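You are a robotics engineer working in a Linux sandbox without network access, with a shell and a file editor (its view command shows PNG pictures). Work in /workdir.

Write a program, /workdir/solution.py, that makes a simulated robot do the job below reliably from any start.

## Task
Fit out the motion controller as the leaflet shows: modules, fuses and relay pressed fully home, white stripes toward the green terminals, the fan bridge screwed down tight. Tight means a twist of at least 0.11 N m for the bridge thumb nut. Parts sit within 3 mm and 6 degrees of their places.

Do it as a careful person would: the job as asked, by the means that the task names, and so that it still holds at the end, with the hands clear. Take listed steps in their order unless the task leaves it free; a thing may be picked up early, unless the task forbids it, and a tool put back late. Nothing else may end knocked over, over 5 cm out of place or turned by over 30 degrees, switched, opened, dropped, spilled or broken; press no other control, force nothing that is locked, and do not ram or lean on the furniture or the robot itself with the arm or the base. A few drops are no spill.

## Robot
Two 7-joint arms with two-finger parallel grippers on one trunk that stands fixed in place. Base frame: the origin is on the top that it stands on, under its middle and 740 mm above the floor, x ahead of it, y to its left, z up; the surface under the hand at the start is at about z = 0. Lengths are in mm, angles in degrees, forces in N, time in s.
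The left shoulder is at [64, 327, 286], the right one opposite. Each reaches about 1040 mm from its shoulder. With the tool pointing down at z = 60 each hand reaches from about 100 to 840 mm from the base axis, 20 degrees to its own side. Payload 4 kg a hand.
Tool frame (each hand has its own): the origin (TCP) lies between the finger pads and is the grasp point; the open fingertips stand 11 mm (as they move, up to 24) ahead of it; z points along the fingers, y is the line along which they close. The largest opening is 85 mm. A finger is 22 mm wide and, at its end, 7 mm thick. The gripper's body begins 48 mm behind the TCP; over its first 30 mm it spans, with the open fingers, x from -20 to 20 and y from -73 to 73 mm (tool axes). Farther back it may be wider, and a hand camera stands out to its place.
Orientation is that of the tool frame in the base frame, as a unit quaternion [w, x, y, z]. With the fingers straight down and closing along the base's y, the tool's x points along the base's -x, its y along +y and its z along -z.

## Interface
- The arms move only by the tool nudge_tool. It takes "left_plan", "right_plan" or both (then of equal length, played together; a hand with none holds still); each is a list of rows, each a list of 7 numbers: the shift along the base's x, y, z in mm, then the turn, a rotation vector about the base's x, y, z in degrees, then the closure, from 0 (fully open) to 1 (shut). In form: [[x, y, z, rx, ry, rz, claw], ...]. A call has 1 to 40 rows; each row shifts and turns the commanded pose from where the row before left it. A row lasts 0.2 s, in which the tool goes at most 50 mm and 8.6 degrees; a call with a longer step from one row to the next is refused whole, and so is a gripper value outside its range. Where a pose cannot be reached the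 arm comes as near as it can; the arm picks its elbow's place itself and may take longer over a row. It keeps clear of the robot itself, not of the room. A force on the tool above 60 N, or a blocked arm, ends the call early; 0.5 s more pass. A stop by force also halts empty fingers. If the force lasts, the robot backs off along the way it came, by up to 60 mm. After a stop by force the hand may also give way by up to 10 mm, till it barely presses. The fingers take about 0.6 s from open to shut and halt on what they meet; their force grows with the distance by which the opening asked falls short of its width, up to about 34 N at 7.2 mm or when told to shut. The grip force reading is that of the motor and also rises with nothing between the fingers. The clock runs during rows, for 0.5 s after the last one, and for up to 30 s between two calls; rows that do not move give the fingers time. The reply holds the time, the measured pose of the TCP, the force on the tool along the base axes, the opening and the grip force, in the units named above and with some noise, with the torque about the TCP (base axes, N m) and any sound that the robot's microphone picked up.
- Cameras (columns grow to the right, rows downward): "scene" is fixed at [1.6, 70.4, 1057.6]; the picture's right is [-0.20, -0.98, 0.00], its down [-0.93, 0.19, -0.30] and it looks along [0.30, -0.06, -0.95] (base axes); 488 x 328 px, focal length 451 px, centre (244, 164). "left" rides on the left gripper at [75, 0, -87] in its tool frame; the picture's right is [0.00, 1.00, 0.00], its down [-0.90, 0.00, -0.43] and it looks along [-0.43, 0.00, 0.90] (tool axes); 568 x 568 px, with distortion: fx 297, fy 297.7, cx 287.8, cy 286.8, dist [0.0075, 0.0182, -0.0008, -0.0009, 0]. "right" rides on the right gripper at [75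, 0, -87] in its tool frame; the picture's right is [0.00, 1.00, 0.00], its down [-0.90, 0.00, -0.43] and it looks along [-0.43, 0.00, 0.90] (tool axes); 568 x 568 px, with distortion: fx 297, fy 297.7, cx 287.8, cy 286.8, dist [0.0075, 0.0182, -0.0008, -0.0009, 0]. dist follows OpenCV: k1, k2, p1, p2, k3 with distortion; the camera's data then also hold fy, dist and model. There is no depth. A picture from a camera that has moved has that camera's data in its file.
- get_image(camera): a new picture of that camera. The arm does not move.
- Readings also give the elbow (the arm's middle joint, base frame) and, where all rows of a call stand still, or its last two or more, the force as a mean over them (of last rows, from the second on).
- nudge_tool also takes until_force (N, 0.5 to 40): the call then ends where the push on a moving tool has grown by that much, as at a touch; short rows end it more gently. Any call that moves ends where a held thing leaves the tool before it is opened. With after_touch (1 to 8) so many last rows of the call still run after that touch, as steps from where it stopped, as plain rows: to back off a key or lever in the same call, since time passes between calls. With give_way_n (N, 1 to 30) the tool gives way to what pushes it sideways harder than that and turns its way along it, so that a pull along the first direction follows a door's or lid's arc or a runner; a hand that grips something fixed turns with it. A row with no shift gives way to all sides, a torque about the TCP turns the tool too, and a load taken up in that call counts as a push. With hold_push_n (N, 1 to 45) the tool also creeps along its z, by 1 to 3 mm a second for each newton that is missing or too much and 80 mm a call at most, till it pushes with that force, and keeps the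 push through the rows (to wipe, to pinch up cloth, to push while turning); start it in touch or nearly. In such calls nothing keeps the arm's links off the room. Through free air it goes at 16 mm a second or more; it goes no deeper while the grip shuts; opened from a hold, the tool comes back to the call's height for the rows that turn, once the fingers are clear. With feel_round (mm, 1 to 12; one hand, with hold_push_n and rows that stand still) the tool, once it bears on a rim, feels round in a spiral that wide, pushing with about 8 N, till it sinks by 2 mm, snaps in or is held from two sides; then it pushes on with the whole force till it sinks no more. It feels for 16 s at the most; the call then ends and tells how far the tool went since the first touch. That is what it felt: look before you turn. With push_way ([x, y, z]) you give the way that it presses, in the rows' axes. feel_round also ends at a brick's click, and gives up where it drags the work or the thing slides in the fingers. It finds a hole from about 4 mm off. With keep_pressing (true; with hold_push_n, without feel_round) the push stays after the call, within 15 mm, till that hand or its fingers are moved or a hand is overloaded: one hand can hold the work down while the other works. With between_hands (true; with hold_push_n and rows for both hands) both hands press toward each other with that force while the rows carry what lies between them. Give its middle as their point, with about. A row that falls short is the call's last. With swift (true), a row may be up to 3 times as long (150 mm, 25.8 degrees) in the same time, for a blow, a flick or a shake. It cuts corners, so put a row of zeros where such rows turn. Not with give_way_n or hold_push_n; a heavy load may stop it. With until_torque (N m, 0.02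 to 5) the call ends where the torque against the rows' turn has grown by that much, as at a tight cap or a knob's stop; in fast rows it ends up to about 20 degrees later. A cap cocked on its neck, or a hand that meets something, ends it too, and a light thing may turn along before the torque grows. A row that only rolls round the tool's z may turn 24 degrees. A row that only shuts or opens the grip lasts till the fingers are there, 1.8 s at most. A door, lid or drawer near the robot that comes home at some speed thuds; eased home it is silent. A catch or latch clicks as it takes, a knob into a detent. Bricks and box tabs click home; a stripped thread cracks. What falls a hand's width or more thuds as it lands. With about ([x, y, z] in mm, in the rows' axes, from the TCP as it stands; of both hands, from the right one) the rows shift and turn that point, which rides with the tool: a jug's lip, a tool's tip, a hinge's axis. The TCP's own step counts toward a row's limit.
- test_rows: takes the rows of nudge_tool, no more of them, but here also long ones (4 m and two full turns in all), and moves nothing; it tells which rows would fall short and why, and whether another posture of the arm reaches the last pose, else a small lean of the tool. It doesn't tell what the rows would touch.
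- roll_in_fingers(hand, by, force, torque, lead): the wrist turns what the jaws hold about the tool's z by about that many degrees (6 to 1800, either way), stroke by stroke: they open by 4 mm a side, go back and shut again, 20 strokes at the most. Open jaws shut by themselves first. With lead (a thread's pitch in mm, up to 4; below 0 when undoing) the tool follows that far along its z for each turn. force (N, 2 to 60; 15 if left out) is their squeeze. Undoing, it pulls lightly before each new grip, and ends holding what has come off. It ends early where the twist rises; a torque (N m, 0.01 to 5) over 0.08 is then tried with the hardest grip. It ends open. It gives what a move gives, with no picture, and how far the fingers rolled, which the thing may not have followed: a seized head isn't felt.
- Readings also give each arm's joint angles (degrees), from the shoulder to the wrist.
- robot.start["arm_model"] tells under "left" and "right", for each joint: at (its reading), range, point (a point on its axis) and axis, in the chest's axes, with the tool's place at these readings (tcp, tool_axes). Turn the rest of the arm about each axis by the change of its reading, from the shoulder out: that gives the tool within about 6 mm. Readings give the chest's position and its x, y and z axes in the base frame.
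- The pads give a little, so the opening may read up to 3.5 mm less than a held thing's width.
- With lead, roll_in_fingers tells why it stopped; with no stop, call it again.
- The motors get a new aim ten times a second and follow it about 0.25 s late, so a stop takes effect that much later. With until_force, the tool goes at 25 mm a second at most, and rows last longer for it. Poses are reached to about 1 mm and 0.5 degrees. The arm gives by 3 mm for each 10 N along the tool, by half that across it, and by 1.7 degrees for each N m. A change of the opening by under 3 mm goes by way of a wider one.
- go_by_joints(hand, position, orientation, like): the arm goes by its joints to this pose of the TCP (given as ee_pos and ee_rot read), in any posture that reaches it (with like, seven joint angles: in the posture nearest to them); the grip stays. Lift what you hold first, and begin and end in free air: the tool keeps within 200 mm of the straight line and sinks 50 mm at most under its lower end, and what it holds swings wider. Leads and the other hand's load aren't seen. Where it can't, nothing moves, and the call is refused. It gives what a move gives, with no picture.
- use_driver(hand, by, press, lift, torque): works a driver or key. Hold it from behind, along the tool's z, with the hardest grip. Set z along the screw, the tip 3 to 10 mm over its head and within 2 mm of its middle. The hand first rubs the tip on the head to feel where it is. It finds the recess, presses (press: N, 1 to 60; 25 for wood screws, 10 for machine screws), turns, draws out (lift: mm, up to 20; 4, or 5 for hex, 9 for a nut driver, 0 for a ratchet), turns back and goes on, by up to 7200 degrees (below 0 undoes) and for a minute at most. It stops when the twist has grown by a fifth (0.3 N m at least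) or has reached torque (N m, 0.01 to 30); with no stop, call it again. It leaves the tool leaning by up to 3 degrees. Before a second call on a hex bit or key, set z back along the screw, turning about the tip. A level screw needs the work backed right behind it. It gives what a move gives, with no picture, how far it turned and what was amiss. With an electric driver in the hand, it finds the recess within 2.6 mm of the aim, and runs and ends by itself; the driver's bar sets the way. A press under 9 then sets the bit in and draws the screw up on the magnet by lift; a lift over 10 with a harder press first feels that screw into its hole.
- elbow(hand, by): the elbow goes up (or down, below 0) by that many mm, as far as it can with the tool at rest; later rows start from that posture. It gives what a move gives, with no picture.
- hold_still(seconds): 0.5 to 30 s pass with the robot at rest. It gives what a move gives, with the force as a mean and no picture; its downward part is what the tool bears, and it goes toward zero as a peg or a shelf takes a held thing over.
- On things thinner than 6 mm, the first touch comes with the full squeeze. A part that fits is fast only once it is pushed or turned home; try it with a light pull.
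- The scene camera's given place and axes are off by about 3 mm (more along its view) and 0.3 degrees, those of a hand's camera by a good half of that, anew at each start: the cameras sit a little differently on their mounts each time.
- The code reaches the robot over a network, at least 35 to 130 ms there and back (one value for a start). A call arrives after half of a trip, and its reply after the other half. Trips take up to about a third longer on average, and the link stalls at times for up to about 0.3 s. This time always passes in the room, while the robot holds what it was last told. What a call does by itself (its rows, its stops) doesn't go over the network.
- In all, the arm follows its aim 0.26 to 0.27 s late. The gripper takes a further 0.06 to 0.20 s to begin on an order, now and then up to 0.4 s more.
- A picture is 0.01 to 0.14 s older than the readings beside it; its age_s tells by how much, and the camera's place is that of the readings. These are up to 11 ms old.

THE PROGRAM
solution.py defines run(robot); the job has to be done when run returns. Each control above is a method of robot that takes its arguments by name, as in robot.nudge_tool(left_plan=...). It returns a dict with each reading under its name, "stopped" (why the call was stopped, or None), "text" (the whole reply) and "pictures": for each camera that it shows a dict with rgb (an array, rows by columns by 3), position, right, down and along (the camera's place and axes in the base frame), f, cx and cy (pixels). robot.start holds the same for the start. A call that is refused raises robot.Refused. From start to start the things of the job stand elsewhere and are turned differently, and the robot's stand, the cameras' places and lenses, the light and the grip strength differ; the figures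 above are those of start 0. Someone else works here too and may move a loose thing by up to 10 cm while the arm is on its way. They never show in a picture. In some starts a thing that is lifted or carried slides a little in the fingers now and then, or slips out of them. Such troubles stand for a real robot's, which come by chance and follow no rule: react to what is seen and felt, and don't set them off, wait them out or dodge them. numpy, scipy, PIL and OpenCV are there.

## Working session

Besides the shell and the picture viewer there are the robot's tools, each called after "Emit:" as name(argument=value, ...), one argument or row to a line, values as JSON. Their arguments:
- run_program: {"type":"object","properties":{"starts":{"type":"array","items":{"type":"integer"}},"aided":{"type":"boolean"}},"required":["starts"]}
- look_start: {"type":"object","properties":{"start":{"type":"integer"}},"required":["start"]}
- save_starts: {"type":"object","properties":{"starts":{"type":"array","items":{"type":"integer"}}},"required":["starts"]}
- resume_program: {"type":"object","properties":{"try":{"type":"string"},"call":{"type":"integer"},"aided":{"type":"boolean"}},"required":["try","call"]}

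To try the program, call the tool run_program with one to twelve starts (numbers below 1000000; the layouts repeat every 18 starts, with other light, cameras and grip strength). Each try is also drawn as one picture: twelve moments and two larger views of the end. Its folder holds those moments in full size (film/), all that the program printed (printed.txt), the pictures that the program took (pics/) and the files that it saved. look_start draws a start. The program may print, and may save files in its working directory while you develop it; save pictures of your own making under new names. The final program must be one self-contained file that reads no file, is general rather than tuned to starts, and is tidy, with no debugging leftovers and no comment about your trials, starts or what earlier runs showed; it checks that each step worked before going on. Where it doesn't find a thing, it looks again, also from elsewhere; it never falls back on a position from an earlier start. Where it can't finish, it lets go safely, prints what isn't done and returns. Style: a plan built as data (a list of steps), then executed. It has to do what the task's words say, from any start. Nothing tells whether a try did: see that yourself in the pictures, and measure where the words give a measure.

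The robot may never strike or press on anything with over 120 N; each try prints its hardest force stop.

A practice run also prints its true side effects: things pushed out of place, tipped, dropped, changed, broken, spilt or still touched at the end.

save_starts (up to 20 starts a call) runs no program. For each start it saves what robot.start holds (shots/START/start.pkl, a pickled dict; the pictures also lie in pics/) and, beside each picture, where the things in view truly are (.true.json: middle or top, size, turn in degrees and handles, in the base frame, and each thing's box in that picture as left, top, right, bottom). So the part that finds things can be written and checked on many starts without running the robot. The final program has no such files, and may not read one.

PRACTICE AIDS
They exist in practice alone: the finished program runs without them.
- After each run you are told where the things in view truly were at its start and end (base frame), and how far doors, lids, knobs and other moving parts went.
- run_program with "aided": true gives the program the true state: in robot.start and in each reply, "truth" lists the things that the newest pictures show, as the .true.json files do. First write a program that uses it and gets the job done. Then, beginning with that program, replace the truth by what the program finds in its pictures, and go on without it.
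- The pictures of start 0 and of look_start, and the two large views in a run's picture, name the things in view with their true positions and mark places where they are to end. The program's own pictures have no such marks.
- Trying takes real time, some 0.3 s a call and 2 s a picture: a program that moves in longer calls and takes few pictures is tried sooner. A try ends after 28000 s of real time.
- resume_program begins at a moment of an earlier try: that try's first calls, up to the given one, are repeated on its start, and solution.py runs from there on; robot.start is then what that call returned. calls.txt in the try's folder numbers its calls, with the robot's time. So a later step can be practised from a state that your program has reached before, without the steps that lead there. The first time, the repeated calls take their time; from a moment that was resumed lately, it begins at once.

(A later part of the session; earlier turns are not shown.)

View /workdir/tmp/m.png

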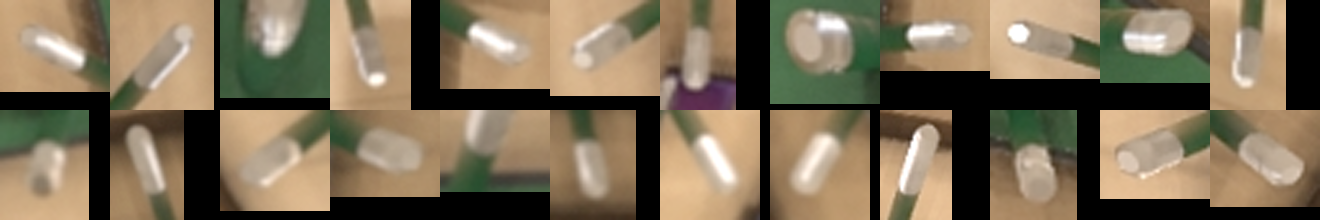

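```bash
cd /workdir && ls -la . src tools tmp && cat src/a_geometry.py src/b_arms.py
```

```text
.:
total 84
drwxr-xr-x  9 agent agent  4096 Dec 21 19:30 .
drwxr-xr-x 22 root  root   4096 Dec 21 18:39 ..
-rw-r--r--  1 agent agent 28073 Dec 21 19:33 lib.py
drwxr-xr-x  2 agent agent  4096 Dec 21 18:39 pics
drwxr-xr-x 23 agent agent  4096 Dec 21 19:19 runs
drwxr-xr-x 20 agent agent  4096 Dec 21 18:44 shots
-rw-r--r--  1 agent agent 12823 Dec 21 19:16 solution.py
drwxr-xr-x  2 agent agent  4096 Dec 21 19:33 src
drwxr-xr-x  3 agent agent  4096 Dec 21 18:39 start0
drwxr-xr-x  2 agent agent  4096 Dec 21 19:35 tmp
drwxr-xr-x  3 agent agent  4096 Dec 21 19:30 tools

src:
total 44
drwxr-xr-x 2 agent agent  4096 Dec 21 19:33 .
drwxr-xr-x 9 agent agent  4096 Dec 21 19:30 ..
-rw-r--r-- 1 agent agent  2102 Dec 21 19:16 a_geometry.py
-rw-r--r-- 1 agent agent  6218 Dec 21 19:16 b_arms.py
-rw-r--r-- 1 agent agent  7186 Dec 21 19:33 c_shapes.py
-rw-r--r-- 1 agent agent 12567 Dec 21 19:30 d_vision.py

tmp:
total 2420
drwxr-xr-x 2 agent agent    4096 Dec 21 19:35 .
drwxr-xr-x 9 agent agent    4096 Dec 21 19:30 ..
-rw-r--r-- 1 agent agent    6301 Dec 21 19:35 cal.pkl
-rw-r--r-- 1 agent agent    1806 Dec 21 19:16 collect.py
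-rw-r--r-- 1 agent agent  285693 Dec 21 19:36 m.png
-rw-r--r-- 1 agent agent 1849424 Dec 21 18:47 m2.png
-rw-r--r-- 1 agent agent  303272 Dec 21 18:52 m3.png
-rw-r--r-- 1 agent agent    2697 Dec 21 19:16 rig0.py
-rw-r--r-- 1 agent agent     811 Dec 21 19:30 t1.py
-rw-r--r-- 1 agent agent    1101 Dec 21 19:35 t2.py

tools:
total 36
drwxr-xr-x 3 agent agent 4096 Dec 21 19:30 .
drwxr-xr-x 9 agent agent 4096 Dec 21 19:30 ..
drwxr-xr-x 2 agent agent 4096 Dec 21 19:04 __pycache__
-rw-r--r-- 1 agent agent 3794 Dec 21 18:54 ba.py
-rwxr-xr-x 1 agent agent   53 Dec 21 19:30 build.sh
-rw-r--r-- 1 agent agent 3692 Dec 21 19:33 data.py
-rw-r--r-- 1 agent agent 2303 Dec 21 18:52 dev.py
-rw-r--r-- 1 agent agent 2944 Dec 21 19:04 kin.py
-rw-r--r-- 1 agent agent  768 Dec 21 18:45 montage.py
"""Fits out the motion controller: drivers, relay, fuses, modules, spacers, fan bridge and thumb nuts.

Lengths are in mm, angles in degrees, forces in N. Poses are 4 x 4 matrices.
"""
import itertools
from dataclasses import dataclass, field

import cv2
import numpy as np
from scipy.spatial.transform import Rotation

cv2.setNumThreads(1)
HANDS = ("left", "right")
X, Y, Z = np.eye(3)


class Failed(Exception):
    """A step did not work out; the message tells what was seen or felt."""


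# ---------------------------------------------------------------- geometry

def unit(v):
    return v / np.linalg.norm(v, axis=-1, keepdims=True)


def pose(place=(0, 0, 0), axes=np.eye(3)):
    T = np.eye(4)
    T[:3, :3], T[:3, 3] = axes, place
    return T


def shift(x=0.0, y=0.0, z=0.0):
    return pose((x, y, z))


def turn(axis, degrees=1.0):
    return pose(axes=cv2.Rodrigues(np.radians(degrees) * np.asarray(axis, float))[0])


def inv(T):
    return pose(-T[:3, :3].T @ T[:3, 3], T[:3, :3].T)


def carry(T, points):
    return np.asarray(points) @ T[:3, :3].T + T[:3, 3]


def turned_about(T, point, rotvec):
    return shift(*point) @ turn(rotvec) @ shift(*-np.asarray(point)) @ T


def rotvec(axes):
    return Rotation.from_matrix(axes).as_rotvec(degrees=True)


def angle(a, b):
    return np.degrees(np.arccos(np.clip(np.dot(unit(a), unit(b)), -1, 1)))


def gap(A, B):
    """Distance and angle between two poses."""
    cosine = (np.trace(A[:3, :3].T @ B[:3, :3]) - 1) / 2
    return np.linalg.norm(A[:3, 3] - B[:3, 3]), np.degrees(np.arccos(np.clip(cosine, -1, 1)))


def swing(a, b):
    """The shortest turn from direction a to direction b, as a rotation vector."""
    axis = np.cross(a, b)
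    return axis / (np.linalg.norm(axis) + 1e-12) * angle(a, b)


def box_points(low, high, step):
    """Points on the faces of a box."""
    ticks = [np.linspace(a, b, max(2, int(np.ceil((b - a) / step)) + 1)) for a, b in zip(low, high)]
    grid = np.stack(np.meshgrid(*ticks, indexing="ij"), -1).reshape(-1, 3)
    return grid[((grid == low) | (grid == high)).any(1)]


DOWN = turn(Y, 180)


# ---------------------------------------------------------------- arms and what they must keep clear of

FULL_OPENING = 85.0


def tip_reach(opening):
    """How far the fingertips stand ahead of the TCP."""
    return float(np.interp(opening, (0, 10, 20, 30, 40, 60, 85), (24.2, 24.3, 24.0, 23.4, 22.4, 18.8, 11.0)))


def finger_boxes(opening):
    """Pads, finger backs and knuckles in the tool frame, as (low corner, high corner)."""
    tip, half = tip_reach(opening), opening / 2
    boxes = []
    for width, thick, back, front in ((11, 7.5, 18, 0), (11, 14, 38, 18), (18, 32, 62, 38)):
        boxes.append(((-width, half, tip - back), (width, half + thick, tip - front)))
        boxes.append(((-width, -half - thick, tip - back), (width, -half, tip - front)))
    return boxes


BODY_BOXES = (((-20, -73, -78), (20, 73, -40)), ((-42, -60, -140), (42, 60, -78)), ((40, -25, -125), (100, 25, -78)))
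BODY_POINTS = np.vstack([box_points(*box, 12) for box in BODY_BOXES])


def finger_points(opening, step=2.5):
    return np.vstack([box_points(*box, step * (1 if k < 4 else 2)) for k, box in enumerate(finger_boxes(opening))])


class Relief:
    """Height of whatever stands on the table, on a grid of 1 mm."""

    CORNER, SIZE = np.array([-150, -850]), (1000, 1700)

    def __init__(self, heights=None):
        self.heights = np.zeros(self.SIZE, np.float32) if heights is None else heights

    def add(self, points, top=None):
        """Raises the outline of the points to their top."""
        hull = cv2.convexHull(np.round(points[:, 1::-1] - self.CORNER[::-1]).astype(np.int32))
        col, row, cols, rows = cv2.boundingRect(hull)
        col, row = max(col, 0), max(row, 0)
        patch = self.heights[row:row + rows, col:col + cols]
        if patch.size:
            mask = cv2.fillConvexPoly(np.zeros(patch.shape, np.uint8), hull - (col, row), 1)
            np.maximum(patch, mask * np.float32(points[:, 2].max() if top is None else top), out=patch)

    def grown(self, margin):
        return Relief(cv2.dilate(self.heights, np.ones((2 * margin + 1,) * 2, np.uint8)))

    def clearance(self, points):
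        cells = np.clip(np.rint(points[:, :2] - self.CORNER).astype(int), 0, np.subtract(self.SIZE, 1))
        return float(np.min(points[:, 2] - self.heights[cells[:, 0], cells[:, 1]]))


class Arm:
    """Kinematics of one arm, taken as a ball shoulder, an elbow and a ball wrist."""

    SWIVELS = np.arange(-60, 61, 10)

    def __init__(self, model, chest):
        self.limits = np.array(model["range"])
        points, axes = np.array(model["point"]) + chest, unit(np.array(model["axis"]))
        T, upright_points, upright_axes = np.eye(4), [], []
        for point, axis, reading in zip(points, axes, model["at"]):
            upright_points.append(carry(T, point))
            upright_axes.append(T[:3, :3] @ axis)
            T = T @ turned_about(np.eye(4), point, -reading * axis)
        tool = T @ pose(np.array(model["tcp"]) + chest, np.array(model["tool_axes"]).T)
        self.signs = np.sign(np.sum(upright_axes, 1))
        self.shoulder = np.append(upright_points[0][:2], upright_points[1][2])
        self.upper, self.fore, self.hand = np.diff([upright_points[k][2] for k in (1, 3, 5)] + [tool[2, 3]])
        self.flange = np.round(tool[:3, :3])

    def forward(self, joints):
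        """Tool pose, elbow and wrist."""
        q = np.asarray(joints) * self.signs
        T = shift(*self.shoulder) @ turn(Z, q[0]) @ turn(Y, q[1]) @ turn(Z, q[2]) @ shift(z=self.upper)
        elbow = T[:3, 3]
        T = T @ turn(Y, q[3]) @ shift(z=self.fore)
        return T @ turn(Z, q[4]) @ turn(Y, q[5]) @ turn(Z, q[6]) @ pose(self.hand * Z, self.flange), elbow, T[:3, 3]

    def postures(self, T):
        """Joint angles for each swivel of the elbow and each flip of shoulder and wrist, with their strain."""
        line = T[:3, 3] - self.hand * T[:3, 2] - self.shoulder
        length = np.linalg.norm(line)
        cosine = (length ** 2 - self.upper ** 2 - self.fore ** 2) / (2 * self.upper * self.fore)
        if not -0.81 < cosine < 0.97:
            return np.zeros((4 * len(self.SWIVELS), 7)), np.full(4 * len(self.SWIVELS), np.inf)
        bend, along = np.degrees(np.arccos(cosine)), line / length
        up = unit(Z - along * along[2])
        foot = (self.upper ** 2 - self.fore ** 2 + length ** 2) / (2 * length)
        swivel = np.radians(self.SWIVELS)[:, None]
        elbow = foot * along + np.sqrt(self.upper ** 2 - foot ** 2) * (np.cos(swivel) * up + np.sin(swivel) * np.cross(along, up))
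        upper = elbow / self.upper
        hinge = unit(np.cross(upper, line))
        shoulder = np.stack([np.cross(hinge, upper), hinge, upper], 2)
        wrist = (shoulder @ turn(Y, bend)[:3, :3]).transpose(0, 2, 1) @ T[:3, :3] @ self.flange.T
        joints = np.vstack([np.c_[a, np.full(len(a), bend), b] for a in self.ball(shoulder) for b in self.ball(wrist)])
        joints = (joints * self.signs + 180) % 360 - 180
        room = np.minimum(joints - self.limits[:, 0], self.limits[:, 1] - joints)
        room[:, 3] *= 4
        room = room.min(1)
        strain = 2 * np.maximum(25 - room, 0) + 0.25 * np.tile(np.abs(self.SWIVELS), 4)
        strain += np.maximum(20 - np.abs(joints[:, 5]), 0)
        return joints, np.where(room > 6, strain, np.inf)

    @staticmethod
    def ball(M):
        a = np.degrees(np.c_[np.arctan2(M[:, 1, 2], M[:, 0, 2]), np.arccos(np.clip(M[:, 2, 2], -1, 1)),
                             np.arctan2(M[:, 2, 1], -M[:, 2, 0])])
        return a, a * (1, -1, 1) + (180, 0, 180)

    def course(self, poses):
        """Postures at the first pose, with their strain when the tool goes on straight through the others."""
        first, strain = self.postures(poses[0])
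        last = first
        for T in poses[1:]:
            joints, more = self.postures(T)
            steps = np.abs(last[:, None] - joints[None])
            steps = steps[..., 3:].max(2) + 0.5 * steps[..., :3].max(2) + np.where(np.isfinite(more), 0, 1e3)
            nearest = steps.argmin(1)
            strain = np.where(steps.min(1) < 60, np.maximum(strain, more[nearest]), np.inf)
            last = joints[nearest]
        return first, strain
```

```bash
cd /workdir && cat src/c_shapes.py src/d_vision.py
```

```text
# ---------------------------------------------------------------- shapes

WOOD = np.array([0.70, 0.55, 0.39])

# Colour of a well lit face beside WOOD, spread of its hue and spread of its brightness (both logarithmic).
PAINTS = {
    "red": ((0.62, 0.10, 0.09), 0.30, 0.50), "purple": ((0.32, 0.13, 0.42), 0.22, 0.50),
    "blue": ((0.22, 0.36, 0.64), 0.18, 0.45), "navy": ((0.12, 0.26, 0.58), 0.22, 0.45),
    "teal": ((0.13, 0.44, 0.43), 0.22, 0.50), "yellow": ((0.88, 0.72, 0.20), 0.12, 0.35),
    "brass": ((0.62, 0.40, 0.13), 0.16, 0.50), "grey": ((0.55, 0.53, 0.49), 0.06, 0.35),
    "white": ((0.80, 0.77, 0.72), 0.07, 0.30), "metal": ((0.68, 0.63, 0.55), 0.11, 0.45),
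    "black": ((0.17, 0.16, 0.14), 0.10, 0.45), "lime": ((0.36, 0.64, 0.33), 0.14, 0.45),
    "green": ((0.16, 0.33, 0.17), 0.14, 0.40), "print": ((0.42, 0.40, 0.37), 0.07, 0.35),
    "hole": ((0.22, 0.15, 0.08), 0.35, 0.80), "walnut": ((0.46, 0.32, 0.21), 0.06, 0.30),
    "wood": (WOOD, 0.06, 0.35),
}
PAINT_NAMES = list(PAINTS)
PAINT_COLOURS = np.array([paint[0] for paint in PAINTS.values()])


def block(paint, size_x, size_y, bottom, top, at=(0, 0)):
    return paint, np.array([(1, -1), (1, 1), (-1, 1), (-1, -1)]) * (size_x, size_y) / 2 + at, bottom, top


def disc(paint, diameter, bottom, top, at=(0, 0), sides=16):
    around = (np.arange(sides) + 0.5) * 2 * np.pi / sides
    return paint, np.c_[np.cos(around), np.sin(around)] * diameter / (1 + np.cos(np.pi / sides)) + at, bottom, top


class Shape:
    """Convex solids (paint, outline, bottom, top), stacked along z."""

    def __init__(self, *solids):
        self.solids = solids
        corners, self.faces, normals, owners, shades = [], [], [], [], []
        for number, (paint, outline, bottom, top) in enumerate(solids):
            n, first = len(outline), len(corners)
            corners += [(*point, height) for height in (bottom, top) for point in outline]
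            faces = [(first + n + np.arange(n), Z)]
            if top - bottom > 0.1:
                faces.append((first + np.arange(n), -Z))
                for i in range(n):
                    j = (i + 1) % n
                    faces.append((first + np.array([i, j, n + j, n + i]), unit(np.cross((*(outline[j] - outline[i]), 0), Z))))
            for face, normal in faces:
                self.faces.append(face)
                normals.append(normal)
                owners.append(number)
                shades.append((PAINT_NAMES.index(paint), bottom, top, *np.rint(normal * 1.4)))
        self.corners, self.normals, self.owners = np.array(corners, float), np.array(normals), np.array(owners)
        self.offsets = np.sum(self.normals * self.corners[[face[0] for face in self.faces]], 1)
        shades, self.shades = np.unique(shades, axis=0, return_inverse=True)
        self.paints = shades[:, 0].astype(int)
        self.levels = np.array([solid[2:] for solid in solids], float)
        self.middles = np.array([solid[1].mean(0) for solid in solids])
        self.low, self.high = self.corners.min(0), self.corners.max(0)
        self.centre, self.radius = (self.low + self.high) / 2, np.linalg.norm(self.high - self.low) / 2

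    def draw(self, eye, pixels, size):
        """Number of the face (from 1) seen at each pixel, given the eye and the corners' pixels."""
        apart = np.maximum(self.levels[:, 0] - eye[2], eye[2] - self.levels[:, 1])
        order = np.lexsort((-np.linalg.norm(self.middles - eye[:2], axis=1), -apart))
        facing = np.flatnonzero(self.normals @ eye > self.offsets)
        canvas, fixed = np.zeros(size, np.uint16), np.rint(np.clip(pixels, -2e4, 2e4) * 16).astype(np.int32)
        for face in facing[np.argsort(np.argsort(order)[self.owners[facing]], kind="stable")]:
            cv2.fillConvexPoly(canvas, fixed[self.faces[face]], int(face) + 1, 8, 4)
        return canvas

    def nearness(self, eye, rays, faces):
        """Inverse depth of the given faces along the rays; 0 where there is no face."""
        height = self.offsets - self.normals @ eye
        planes = np.vstack([np.zeros(3), self.normals / np.minimum(height, -1e-3)[:, None]])
        limit = 1 / max(np.linalg.norm(eye - self.centre) - self.radius, 10)
        return np.clip(np.sum(planes[faces] * rays, -1), 0, 1.5 * limit).astype(np.float32)


def pin_rows(pitch, count):
    return [block("metal", 0.64, 0.64, 0, 6, (side * pitch / 2, 2.54 * (k - (count - 1) / 2)))
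            for side in (-1, 1) for k in range(count)]


def module_shape(paint, size, pitch, pins, stripe, *top):
    return Shape(*pin_rows(pitch, pins), block("black", pitch + 2.5, 2.54 * pins, 6, 8.5), block(paint, *size, 8.5, 10.1),
                 block("white", size[0], stripe, 10.1, 10.2, (0, (size[1] - stripe) / 2)), *top)


def driver_shape(paint):
    fins = [block(paint, 13, 1.3, 13.5, 22.5, (0, 2.925 * k)) for k in range(-2, 3)]
    return module_shape(paint, (15.6, 20.8), 12.7, 8, 3.2, block(paint, 13, 13, 10.2, 13.5), *fins)


def fuse_shape(paint):
    blades = [block("metal", 5.2, 0.8, 0, 6.5, (x, 0)) for x in (-4.65, 4.65)]
    return Shape(*blades, block(paint, 18.6, 5.4, 6.5, 17.5), block(paint, 19.1, 6.2, 17.5, 19.5))


RELAY = Shape(*[block("metal", 0.8, 6.3, 0, 7, (x, y)) for x in (-7, 7) for y in (-5.2, 5.2)], block("grey", 24, 24, 7, 30.4),
              block("print", 15, 3.4, 30.4, 30.45, (0, 2.6)), block("print", 10, 3.4, 30.4, 30.45, (0, -3)))
PROCESSOR = module_shape("navy", (26, 51), 22.86, 18, 3.2, block("metal", 17, 24, 10.2, 20, (0, 3)),
                         block("metal", 8, 6, 10.2, 13.4, (0, -22)))
RADIO = module_shape("teal", (23, 25), 20.32, 8, 3.2, block("metal", 16, 14, 10.2, 20))
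SPACER = Shape(disc("brass", 12, 0, 30), disc("hole", 5.6, 30, 30.05))
NUT = Shape(disc("hole", 5.4, -0.1, -0.05), disc("brass", 9, -0.05, 0.1), disc("blue", 13, 0.1, 4), disc("blue", 22, 4, 16),
            disc("brass", 9, 16, 16.05), disc("hole", 5.4, 16.05, 16.1))

BOARD_TOP, SOCKET_TOP, STUD_TOP, STUD_X, STUD_Y = 11.6, 20.1, 58.0, 91.0, 28.0
AXES_X = (-64, -32, 0, 32, 64)
SOCKETS = {  # middle and size
    **{f"axis {k + 1}": ((x, 28), (18.4, 23.6)) for k, x in enumerate(AXES_X)},
    "15 A": ((-78, -14), (20, 6)), "20 A": ((-78, -46), (20, 6)), "relay": ((-36, -32), (20, 21)),
    "processor": ((14, -32), (28.6, 49)), "radio": ((66, -32), (26, 23.6)),
}
TERMINALS = [Shape(block("lime", 22, 10, BOARD_TOP, 21.6, (x, 58)),
                   *[disc("white", 3.4, 21.6, 21.7, (x + 5.08 * k, 58), 8) for k in (-1.5, -0.5, 0.5, 1.5)]) for x in AXES_X]
COLOUR_BARS = [Shape(block("white", 18, 4, 11.5, 11.55, (x, 8.4)), block("purple", 16.8, 2.8, 11.55, BOARD_TOP, (x, 8.4))) for x in AXES_X]
SOCKET_SHAPES = {name: Shape(block("black", *size, BOARD_TOP, SOCKET_TOP, at)) for name, (at, size) in SOCKETS.items()}
BOARD = Shape(block("black", 204, 136, 0, 10), block("green", 200, 132, 10, BOARD_TOP),
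              *[solid for shape in TERMINALS + list(SOCKET_SHAPES.values()) for solid in shape.solids])


def hand_shape(opening):
    boxes = finger_boxes(opening) + [BODY_BOXES[0]]
    return Shape(*[block("black", *np.subtract(high, low)[:2], low[2], high[2], np.add(low, high)[:2] / 2) for low, high in boxes])


# ---------------------------------------------------------------- pictures

MOUNT = pose((75, 0, -87), np.c_[Y, unit(np.array([-0.9026, 0, -0.4305])), unit(np.array([-0.4305, 0, 0.9026]))])


class Camera:
    """A hand's camera: its lens, its place on the tool, its colour cast and its blur."""

    def __init__(self, picture):
        self.focal, self.middle = np.array([picture["f"], picture.get("fy", picture["f"])]), np.array([picture["cx"], picture["cy"]])
        self.distortion = np.array(picture.get("dist", np.zeros(5)), float)
        self.size = picture["rgb"].shape[:2]
        matrix = np.array([[self.focal[0], 0, self.middle[0]], [0, self.focal[1], self.middle[1]], [0, 0, 1]])
        grid = np.indices(self.size)[::-1].reshape(2, -1).T.astype(np.float32)
        flat = cv2.undistortPoints(grid[:, None], matrix, self.distortion).reshape(*self.size, 2)
        self.rays = np.dstack([flat, np.ones(self.size, np.float32)])
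        self.mount, self.gain, self.blur = MOUNT.copy(), np.full(3, 1 / 255), 0.8

    def balance(self, pictures):
        """Sets the gain so that the commonest colour, the table's, comes out as WOOD."""
        pixels = np.vstack([rgb[:self.size[0] // 2:4, ::4].reshape(-1, 3) for rgb in pictures]) + 1.0
        pixels = pixels[(pixels[:, 0] > 1.1 * pixels[:, 2]) & (pixels[:, 0] > pixels[:, 1]) & (pixels[:, 1] > 40)]
        pixels = pixels[pixels[:, 1] > np.percentile(pixels[:, 1], 40)]
        self.gain = WOOD / np.median(pixels, 0)

    def project(self, points):
        flat = points[..., :2] / np.maximum(points[..., 2:], 1)
        x, y = np.clip(flat[..., 0], -2, 2), np.clip(flat[..., 1], -2, 2)
        k1, k2, p1, p2, k3 = self.distortion.tolist()
        r2 = np.minimum(x * x + y * y, 2)
        radial = 1 + r2 * (k1 + r2 * (k2 + r2 * k3))
        bend = np.stack([2 * p1 * x * y + p2 * (r2 + 2 * x * x), p1 * (r2 + 2 * y * y) + 2 * p2 * x * y], -1)
        return (flat * radial[..., None] + bend) * self.focal.astype(flat.dtype) + self.middle.astype(flat.dtype)


class View:
    """A picture with the tool's pose, and the hands (tool pose, opening) that may hide things in it."""

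    def __init__(self, camera, rgb, tool, hands):
        self.camera, self.rgb, self.tool = camera, rgb, tool
        self.hidden = np.zeros(camera.size, np.float32)
        for T, opening in hands:
            shape = hand_shape(opening)
            faces, nearness = self.draw(shape, T, (0, 0, *camera.size[::-1]), 1)
            self.hidden = np.maximum(self.hidden, nearness)
        self.hidden = cv2.dilate(self.hidden, np.ones((3, 3), np.uint8)).astype(np.float16)

    @property
    def eye(self):
        return self.tool @ self.camera.mount

    def project(self, points):
        return self.camera.project(carry(inv(self.eye), points))

    def sees(self, points, border=0):
        points = carry(inv(self.eye), points)
        pixels = np.rint(self.camera.project(points)).astype(int)
        inside = np.clip(pixels, border, np.array(self.camera.size[::-1]) - 1 - border)
        free = self.hidden[inside[..., 1], inside[..., 0]] * points[..., 2] < 1
        return (inside == pixels).all(-1) & (points[..., 2] > 20) & free

    def window(self, points, margin):
        """Left, top, right and bottom of the part of the picture round the points, or None."""
        pixels = self.project(points)
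        low = np.maximum(np.floor(pixels.min(0)) - margin, 0).astype(int)
        high = np.minimum(np.ceil(pixels.max(0)) + margin + 1, self.camera.size[::-1]).astype(int)
        ahead = carry(inv(self.eye), points)[:, 2].min() > 20
        return (*low, *high) if ahead and np.all(high - low > margin + 4) else None

    def crop(self, window):
        return (cut(self.rgb, window) * self.camera.gain).astype(np.float32)

    def draw(self, shape, T, window, fine):
        """Faces of a shape, drawn so many times finer than the pixels, and their nearness at the pixels."""
        local = inv(T) @ self.eye
        points = carry(inv(local), shape.corners)
        size = ((window[3] - window[1]) * fine, (window[2] - window[0]) * fine)
        if points[:, 2].min() < 1:
            return np.zeros(size, np.uint16), np.zeros((size[0] // fine, size[1] // fine), np.float32)
        faces = shape.draw(local[:3, 3], (self.camera.project(points) - window[:2] + 0.5) * fine - 0.5, size)
        rays = cut(self.camera.rays, window) @ local[:3, :3].T
        return faces, shape.nearness(local[:3, 3], rays, faces[fine // 2::fine, fine // 2::fine])


def cut(image, window):
    return image[window[1]:window[3], window[0]:window[2]]


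def smooth(image, sigma):
    return cv2.GaussianBlur(image, (0, 0), sigma).reshape(image.shape) if sigma > 0.05 else image


def fill_in(image, known):
    """The image with its unknown pixels filled from the known ones round them."""
    both = np.dstack([image * known[..., None], known]).astype(np.float32)
    both = smooth(both, 1.2) + 1e-2 * smooth(both, 3) + 1e-4 * cv2.blur(both, (31, 31)) + 1e-7 * both.mean((0, 1))
    return both[..., :3] / (both[..., 3:] + 1e-12)


class Sketch:
    """A shape drawn over a picture, its faces coloured as the picture has them."""

    def __init__(self, view, shape, T, soften=0.5, window=None):
        sigma = np.hypot(view.camera.blur, soften)
        self.view, self.shape, self.T = view, shape, T
        self.window = window or view.window(carry(T, shape.corners), int(3 * sigma) + 4)
        if self.window is None:
            return
        rows, cols = self.window[3] - self.window[1], self.window[2] - self.window[0]
        fine = 4 if rows * cols < 12000 else 2
        faces, nearness = view.draw(shape, T, self.window, fine)
        shades = np.append(0, shape.shades + 1)[faces]
        count = len(shape.paints) + 1
        pixel = (np.arange(rows * fine) // fine * cols)[:, None] + np.arange(cols * fine) // fine
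        cover = np.bincount((pixel * count + shades).ravel(), minlength=rows * cols * count).reshape(rows, cols, count)
        used = np.flatnonzero(cover[..., 1:].any((0, 1)))
        if not len(used):
            self.window = None
            return
        self.cover, self.paints = smooth(cover[..., used + 1].astype(np.float32) / fine ** 2, sigma), shape.paints[used]
        self.inside = self.cover.sum(2)
        reach = np.ones((2 * int(1.5 * sigma) + 3,) * 2, np.uint8)
        self.nearness = np.where(nearness > 0, cv2.dilate(nearness, np.ones((3, 3), np.uint8)), cv2.dilate(nearness, reach))
        behind = np.where(self.nearness > 0, self.nearness, nearness.max())
        self.free = (cut(view.hidden, self.window) < behind).astype(np.float32)
        if not self.free.all():
            self.free = cv2.erode(self.free, np.ones((2 * int(sigma) + 1,) * 2, np.uint8))
        self.image = smooth(view.crop(self.window), soften)

    def colour(self, behind=None, strict=False):
        """Colours the faces; strict keeps them to their paints. Returns how each pixel differs."""
        if behind is None:
            behind = fill_in(self.image, (self.inside < 0.03) * self.free)
        rest = (1 - self.inside)[..., None] * behind
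        A = (self.cover * self.free[..., None]).reshape(-1, len(self.paints))
        paints = PAINT_COLOURS[self.paints]
        colours = np.linalg.solve(A.T @ A + 0.3 * np.eye(len(paints)), A.T @ (self.image - rest).reshape(-1, 3) + 0.25 * paints)
        if strict:
            light = np.clip(np.sum(colours * paints, 1) / np.sum(paints ** 2, 1), 0.35, 1.5)
            light = np.maximum(light, np.where(self.paints == PAINT_NAMES.index("white"), 0.5, 0))[:, None]
            colours = light * paints + np.clip(colours - light * paints, -0.04, 0.04)
        self.colours = colours
        self.drawn = (self.cover @ colours.astype(np.float32) + rest).astype(np.float32)
        return self.image - self.drawn

    def equations(self, about, strict=False):
        """Normal equations for a small shift (mm) and turn (degrees) of the shape about a point."""
        error = self.colour(strict=strict)
        use = (self.nearness > 0) & (self.free > 0)
        if use.sum() < 20:
            return np.zeros((6, 6)), np.zeros(6)
        slope = [cv2.Sobel(self.drawn, -1, *d, ksize=3, scale=f / 8)[use] for d, f in zip(((1, 0), (0, 1)), self.view.camera.focal)]
        rays, near, eye, error = cut(self.view.camera.rays, self.window)[use], self.nearness[use][:, None], self.view.eye, error[use]
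        arm = carry(eye, rays / near) - about
        J = 0
        for axis in (0, 1):
            push = (eye[:3, axis] - rays[:, axis:axis + 1] * eye[:3, 2]) * near
            J = J - slope[axis][:, :, None] * np.c_[push, np.cross(arm, push) * np.radians(1)][:, None]
        size = np.sum(error ** 2, 1)
        noise = max(np.median(size), 0.02 ** 2)
        weight = 1 / (noise + size / 3) / 30
        weighted = (J * weight[:, None, None]).reshape(-1, 6)
        return weighted.T @ J.reshape(-1, 6), weighted.T @ error.ravel()


def nudged(T, about, step):
    return shift(*step[:3]) @ turned_about(T, about, step[3:])


def offset_from(T, reference, about):
    """The shift and turn about a point that take the reference to T."""
    change = T @ inv(reference)
    return np.r_[carry(change, about) - about, rotvec(change[:3, :3])]


LOOSE = (10, 10, 10, 20, 20, 20)
FLAT = (10, 10, 0.001, 0.001, 0.001, 20)


def refine(views, shapes, T, spread=LOOSE, frame=np.eye(4), softens=(2, 2, 1.2, 1.2, 0.6, 0.6, 0.6), strict=False):
    """Fits the shapes' common pose to the views. Spread is the doubt about T along and about the frame's axes."""
    start, axes = T, np.kron(np.eye(2), frame[:3, :3])
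    prior = axes @ np.diag(np.asarray(spread, float) ** -2) @ axes.T
    centre = np.mean([shape.centre for shape in shapes], 0)
    for soften in softens:
        about = carry(T, centre)
        H, g = prior.copy(), -prior @ offset_from(T, start, carry(start, centre))
        for view, shape in itertools.product(views, shapes):
            sketch = Sketch(view, shape, T, soften)
            if sketch.window:
                more = sketch.equations(about, strict)
                H, g = H + more[0], g + more[1]
        step = np.linalg.solve(H, g)
        T = nudged(T, about, 1.2 * step / max(1, np.linalg.norm(step / (3, 3, 3, 10, 10, 10))))
    return T


def skew(v):
    return np.cross(np.eye(3), v)


def calibrate(views, shapes, T, softens=(3, 3, 2, 2, 1.2, 1.2, 0.6, 0.6, 0.6)):
    """Fits the board's pose on the table together with the mounts of the cameras that took the views."""
    cameras = list(dict.fromkeys(view.camera for view in views))
    spread = np.r_[(20, 20, 0.3, 0.01, 0.01, 20), np.tile((2, 2, 2, 0.4, 0.4, 0.4), len(cameras))]
    for soften in softens:
        about = T[:3, 3]
        offsets = [offset_from(camera.mount, MOUNT, MOUNT[:3, 3]) for camera in cameras]
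        H = np.diag(spread ** -2.0)
        g = -H @ np.concatenate([(0, 0, T[2, 3], 0, 0, 0), *offsets])
        for view in views:
            link, axes, k = np.zeros((6, len(spread))), view.tool[:3, :3], 6 + 6 * cameras.index(view.camera)
            link[:, :6] = np.eye(6)
            link[:, k:k + 6] = -np.block([[axes, -np.radians(1) * skew(about - view.eye[:3, 3]) @ axes], [np.zeros((3, 3)), axes]])
            A, b = np.zeros((6, 6)), np.zeros(6)
            for sketch in (Sketch(view, shape, T, soften) for shape in shapes):
                if sketch.window:
                    more = sketch.equations(about)
                    A, b = A + more[0], b + more[1]
            doubt = np.linalg.inv(np.eye(6) + A @ np.diag(np.square((0.1, 0.1, 0.1, 0.04, 0.04, 0.04))))
            H, g = H + link.T @ doubt @ A @ link, g + link.T @ doubt @ b
        step = np.linalg.solve(H, g)
        T = nudged(T, about, step[:6] * (1, 1, 1, 0, 0, 1))
        for k, camera in enumerate(cameras):
            camera.mount = nudged(camera.mount, camera.mount[:3, 3], step[6 + 6 * k:12 + 6 * k])
    return T


def judge_blur(views, shapes, T):
    """Sets each camera's blur to the one with which the shapes match best."""
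    for camera in dict.fromkeys(view.camera for view in views):
        errors = {}
        for camera.blur in (0.4, 0.7, 1.0, 1.4, 1.9):
            sketches = [Sketch(view, shape, T, window=view.window(carry(T, shape.corners), 8))
                        for view in views if view.camera is camera for shape in shapes]
            errors[camera.blur] = sum(np.sum(np.abs(s.colour(strict=True)).sum(2) * s.free) for s in sketches if s.window)
        camera.blur = min(errors, key=errors.get)
```

```bash
cd /workdir && cat tools/data.py tools/build.sh tmp/t1.py tmp/rig0.py tmp/collect.py tools/montage.py
```

```text
import pickle,cv2,numpy as np,sys
sys.path.insert(0,'/workdir/tools');sys.path.insert(0,'/workdir')
from montage import montage
np.set_printoptions(suppress=True,linewidth=160,precision=2)
STARTS=[0,2,3,4,5,6,9,10,12,13,16,17]
def load(s):
    import glob
    D=pickle.load(open(sorted(glob.glob(f'/workdir/runs/00[89]_start{s}/shots.pkl'))[0],'rb'))
    for p in D['shots']: p['rgb']=cv2.imdecode(p['png'],1)
    return D
def bright(im,k=210): return (255*np.clip(im/k,0,1)**.75).astype(np.uint8)[...,::-1].copy()
from lib import *
def views(D):
    cams={h:Camera([p for p in D['shots'] if p['hand']==h][0]) for h in HANDS}
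    for h in HANDS: cams[h].balance([p['rgb'] for p in D['shots'] if p['hand']==h and p['tag']=='survey'])
    V=[]
    for p in D['shots']:
        v=View(cams[p['hand']],p['rgb'],p['tool'],[(p['tool'],p['width'])]);v.tag=p['tag'];v.hand=p['hand'];V.append(v)
    return cams,V
def true_pose(t,shape): return shift(*t['centre'])@turn(Z,t['yaw'])@shift(*-shape.centre)
def show(v,shape,T,size=130,soften=0.01):
    s=Sketch(v,shape,T,soften)
    if not s.window: return np.zeros((2*size,size,3),np.uint8)
    s.colour();k=size/max(s.image.shape[:2]);out=np.zeros((2*size,size,3),np.uint8)
    for i,im in enumerate((s.image,s.drawn*(0.4+.6*s.free[...,None]))):
        im=cv2.resize(bright(im*255,230),None,fx=k,fy=k,interpolation=cv2.INTER_CUBIC)[:size,:size];out[i*size:i*size+im.shape[0],:im.shape[1]]=im
    return out
def fit_params(make,p,samples,free=(1,1,1,0,0,1),iters=4,h=0.25,sig=1.0):
    """samples: list of [views,T]; make(**p)->Shape or list; joint GN with poses eliminated"""
    p=dict(p);names=list(p);p0=np.array([p[n] for n in names],float);x=p0.copy()
    def mk(x):
        s=make(**dict(zip(names,x)));return s if isinstance(s,list) else [s]
    for it in range(iters):
        base=mk(x);n=len(x);var=[(mk(x+h*e),mk(x-h*e)) for e in np.eye(n)]
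        H=np.eye(n)/sig**2;g=-(x-p0)/sig**2;back=[]
        for smp in samples:
            Vs,T=smp[:2];fr=np.flatnonzero(smp[2] if len(smp)>2 else free);m=len(fr);A=np.zeros((n+m,n+m));b=np.zeros(n+m);about=carry(T,base[0].centre)
            for v in Vs:
              for k,sh in enumerate(base):
                s=Sketch(v,sh,T,.5)
                if not s.window: continue
                bg=fill_in(s.image,(s.inside<.03)*s.free)
                def res(shape,T):
                    q=Sketch(v,shape,T,.5,s.window)
                    return (q.colour(bg)*s.free[...,None]).reshape(-1,3) if q.window else 0
                r=res(sh,T);J=[(res(c[k],T)-res(a[k],T))/(2*h) for a,c in var]
                for j in fr:
                    e=np.eye(6)[j]*(h if j<3 else 1.0);J.append((res(sh,nudged(T,about,-e))-res(sh,nudged(T,about,e)))/(2*e.sum()))
                size=(r**2).sum(1);w=(s.inside.ravel()>.01)/(max(np.median(size[s.inside.ravel()>.01]),4e-4)+size/3)/30
                J=np.array(J).reshape(n+m,-1);W=np.repeat(w,3);A+=(J*W)@J.T;b+=(J*W)@r.ravel()
            P=np.linalg.inv(A[n:,n:]+np.eye(m)*.1);H+=A[:n,:n]-A[:n,n:]@P@A[n:,:n];g+=b[:n]-A[:n,n:]@P@b[n:];back.append((P,A[n:,:n],b[n:],fr,about))
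        dx=np.clip(np.linalg.solve(H,g)*1.2,-1,1);x+=dx
        for smp,(P,B,b,fr,about) in zip(samples,back):
            st=np.zeros(6);st[fr]=np.clip(P@(b-B@dx),-2,2);smp[1]=nudged(smp[1],about,st)
    print({k:round(float(v),2) for k,v in zip(names,x)},'last',np.abs(dx).max().round(2))
    return dict(zip(names,x))
_c={}
def calibrated(s):
    if s not in _c:
        D=load(s);cams,V=views(D);T,c=pickle.load(open('/workdir/tmp/cal.pkl','rb'))[s]
        for h in HANDS: cams[h].mount,cams[h].blur=c[h]
        truth=D['truth']
        _c[s]=(truth,V,T)
    return _c[s]
#!/bin/bash
cd /workdir; cat src/[a-z]_*.py > lib.py
import sys,time;sys.path.insert(0,'tools')
from data import *
cal={};off=[]
for s in STARTS:
    D=load(s);cams,V=views(D);t=D['truth'][0];T=true_pose(t,BOARD);T[2,3]=0
    Vb=[v for v in V if v.tag=='board'];t0=time.time()
    marks=TERMINALS+COLOUR_BARS+list(SOCKET_SHAPES.values())
    T=calibrate(Vb,marks,T);t1=time.time();judge_blur(Vb,TERMINALS[::2],T);T=calibrate(Vb,marks,T,(.6,.6))
    print(s,len(Vb),T[:3,3]-t['centre']+[0,0,29],*[(offset_from(c.mount,MOUNT,MOUNT[:3,3]),c.blur) for c in cams.values()],round(t1-t0,1),round(time.time()-t1,1))
    cal[s]=(T,{h:(c.mount,c.blur) for h,c in cams.items()})
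    off.append([(inv(T)@refine(Vb,[m],T,(1,1,1,.001,.001,.001),softens=(1,.6,.6,.6)))[:3,3] for m in marks])
print(np.c_[np.median(off,0),np.std(off,0)])
pickle.dump(cal,open('tmp/cal.pkl','wb'))
class Rig:
    def __init__(self, robot):
        self.robot, self.now = robot, robot.start
        self.arms = {h: Arm(robot.start["arm_model"][h], robot.start["chest position"]) for h in HANDS}
        self.aim = {h: self.tool(h) for h in HANDS}
        self.claw = dict.fromkeys(HANDS, 0.0)
        self.relief = Relief(); self.relief.heights[:]=60
        for x in range(530,740,10): self.relief.heights[x+150:,:]=max(60,min(280,(x-520)*1.7))
        self.relief=self.relief.grown(10)
        self.shots=[];self.truth=robot.start.get('truth')
    def tool(self, hand):
        w, *xyz = self.now[hand + "_ee_rot"]
        return pose(self.now[hand + "_ee_pos"], Rotation.from_quat([*xyz, w]).as_matrix())
    def joints(self, hand): return np.array(self.now[hand + "_joint angles"])
    def move(self,hand,T,rest=1,step=45):
        d=T[:3,3]-self.aim[hand][:3,3];r=rotvec(T[:3,:3]@self.aim[hand][:3,:3].T)
        n=int(max(np.linalg.norm(d)/step,np.linalg.norm(r)/8))+1
        self.now=self.robot.nudge_tool(**{hand+'_plan':[[*d/n,*r/n,self.claw[hand]]]*n+[[0]*6+[self.claw[hand]]]*rest})
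        self.aim[hand]=T if not self.now['stopped'] else self.tool(hand)
        if self.now['stopped'] or gap(T,self.tool(hand))[0]>3: print('MOVE',hand,self.now['stopped'],gap(T,self.tool(hand)),self.joints(hand))
    def safe(self,hand,a,b):
        P=np.vstack([BODY_POINTS[::5],finger_points(85,12)])
        A=self.arms[hand]
        return min(self.relief.clearance(carry(A.forward(a+(b-a)*t)[0],P)) for t in np.linspace(0,1,12)[1:-1])>0
    def travel(self,hand,options):
        A=self.arms[hand];q0=self.joints(hand);c=[]
        for extra,poses in options:
            q,s=A.course(poses);s=s+extra+0.15*np.abs(q-q0).max(1)
            c+=[(s[k],q[k],poses) for k in np.argsort(s)[:3] if np.isfinite(s[k])]
        c.sort(key=lambda t:t[0])
        for s,q,poses in c[:25]:
            if not self.safe(hand,q0,q): continue
            x,y,z,w=Rotation.from_matrix(poses[0][:3,:3]).as_quat()
            try: self.now=self.robot.go_by_joints(hand=hand,position=poses[0][:3,3].tolist(),orientation=[w,x,y,z],like=q.tolist())
            except self.robot.Refused as e: print('REF',q0,q.round(),e);continue
            self.aim[hand]=poses[0]
            if self.now['stopped']: print('STOP',self.now['stopped'])
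            return poses
        print('NOWAY',hand,len(c),options[0][1][0][:3,3]);return None
    def shot(self,hand,tag):
        r=self.robot.get_image(camera=hand);p=dict(r['pictures'][hand]);p.update(tag=tag,hand=hand,tool=self.tool(hand),width=self.now[hand+'_width'],truth=r.get('truth'))
        p['png']=cv2.imencode('.png',p.pop('rgb'))[1]
        self.shots.append(p)
import pickle
def run(robot):
    g=Rig(robot);T=robot.start['truth'];side={'left':1,'right':-1}
    def park(h): g.travel(h,[(0,[shift(330,side[h]*480,260)@turn(Z,a)@DOWN]) for a in range(0,360,30)])
    B=[t for t in T if 'motion' in t['name']][0]['centre']
    park('right')
    for h in HANDS:
        s=side[h]
        for k,(x,y,yaw) in enumerate(((380,430,70),(380,230,70),(360,0,70),(300,-100,-10),(290,120,-30),(330,420,-70))):
            if g.travel(h,[(0,[shift(x,s*y,240)@turn(Z,s*yaw)@DOWN])]): g.shot(h,'survey')
        for yaw,lean in((80,25),(170,-10),(-90,5),(0,-15)):
            if g.travel(h,[(abs(d)+3*abs(l-lean),[shift(B[0],B[1],20)@turn(Z,s*yaw+d)@turn(Y,l)@DOWN@shift(-35,0,-105)]) for d in(0,20,-20,40,-40,60,-60) for l in(lean,0,-lean)]): g.shot(h,'board')
        for t in T:
            c=np.array(t['centre'])
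            if 'controller' in t['name'] or 'board' in t['name']: continue
            dl,dr=[np.linalg.norm(c[:2]-g.arms[a].shoulder[:2]) for a in HANDS]
            mine='left' if abs(dl-420)<abs(dr-420) else 'right'
            if mine!=h: continue
            out=unit(np.append(c[:2]-g.arms[h].shoulder[:2],0));opts=[]
            for lean in(0,15,-15,30,-30):
                for yaw in range(0,360,30):
                    F=shift(c[0],c[1],12)@turn(np.cross(Z,out),lean)@turn(Z,yaw)@DOWN
                    poses=[F@shift(-95,0,-85-abs(lean)*.5),F@shift(0,0,-85-abs(lean)*.5)]
                    if min(g.relief.clearance(carry(P,BODY_POINTS)) for P in poses)>0: opts.append((abs(lean),poses))
            poses=g.travel(h,opts)
            if poses:
                g.shot(h,t['name']+'|%d,%d'%tuple(c[:2]));g.move(h,poses[1]);g.shot(h,t['name']+'|%d,%d'%tuple(c[:2]))
        park(h)
    pickle.dump(dict(shots=g.shots,truth=T),open('shots.pkl','wb'))
import sys,cv2,numpy as np
def montage(files,out,cols,scale=1.0,labels=True):
    ims=[cv2.imread(f) if isinstance(f,str) else f for f in files]
    ims=[cv2.resize(i,None,fx=scale,fy=scale,interpolation=cv2.INTER_CUBIC if scale>1 else cv2.INTER_AREA) for i in ims]
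    h=max(i.shape[0] for i in ims);w=max(i.shape[1] for i in ims)
    rows=(len(ims)+cols-1)//cols
    M=np.zeros((rows*h,cols*w,3),np.uint8)
    for k,i in enumerate(ims):
        r,c=divmod(k,cols);M[r*h:r*h+i.shape[0],c*w:c*w+i.shape[1]]=i
        if labels: cv2.putText(M,str(k) if labels is True else str(labels[k]),(c*w+3,r*h+14),cv2.FONT_HERSHEY_SIMPLEX,0.5,(0,255,255),1)
    cv2.imwrite(out,M)
if __name__=='__main__':
    montage(sys.argv[4:],sys.argv[1],int(sys.argv[2]),float(sys.argv[3]))
```

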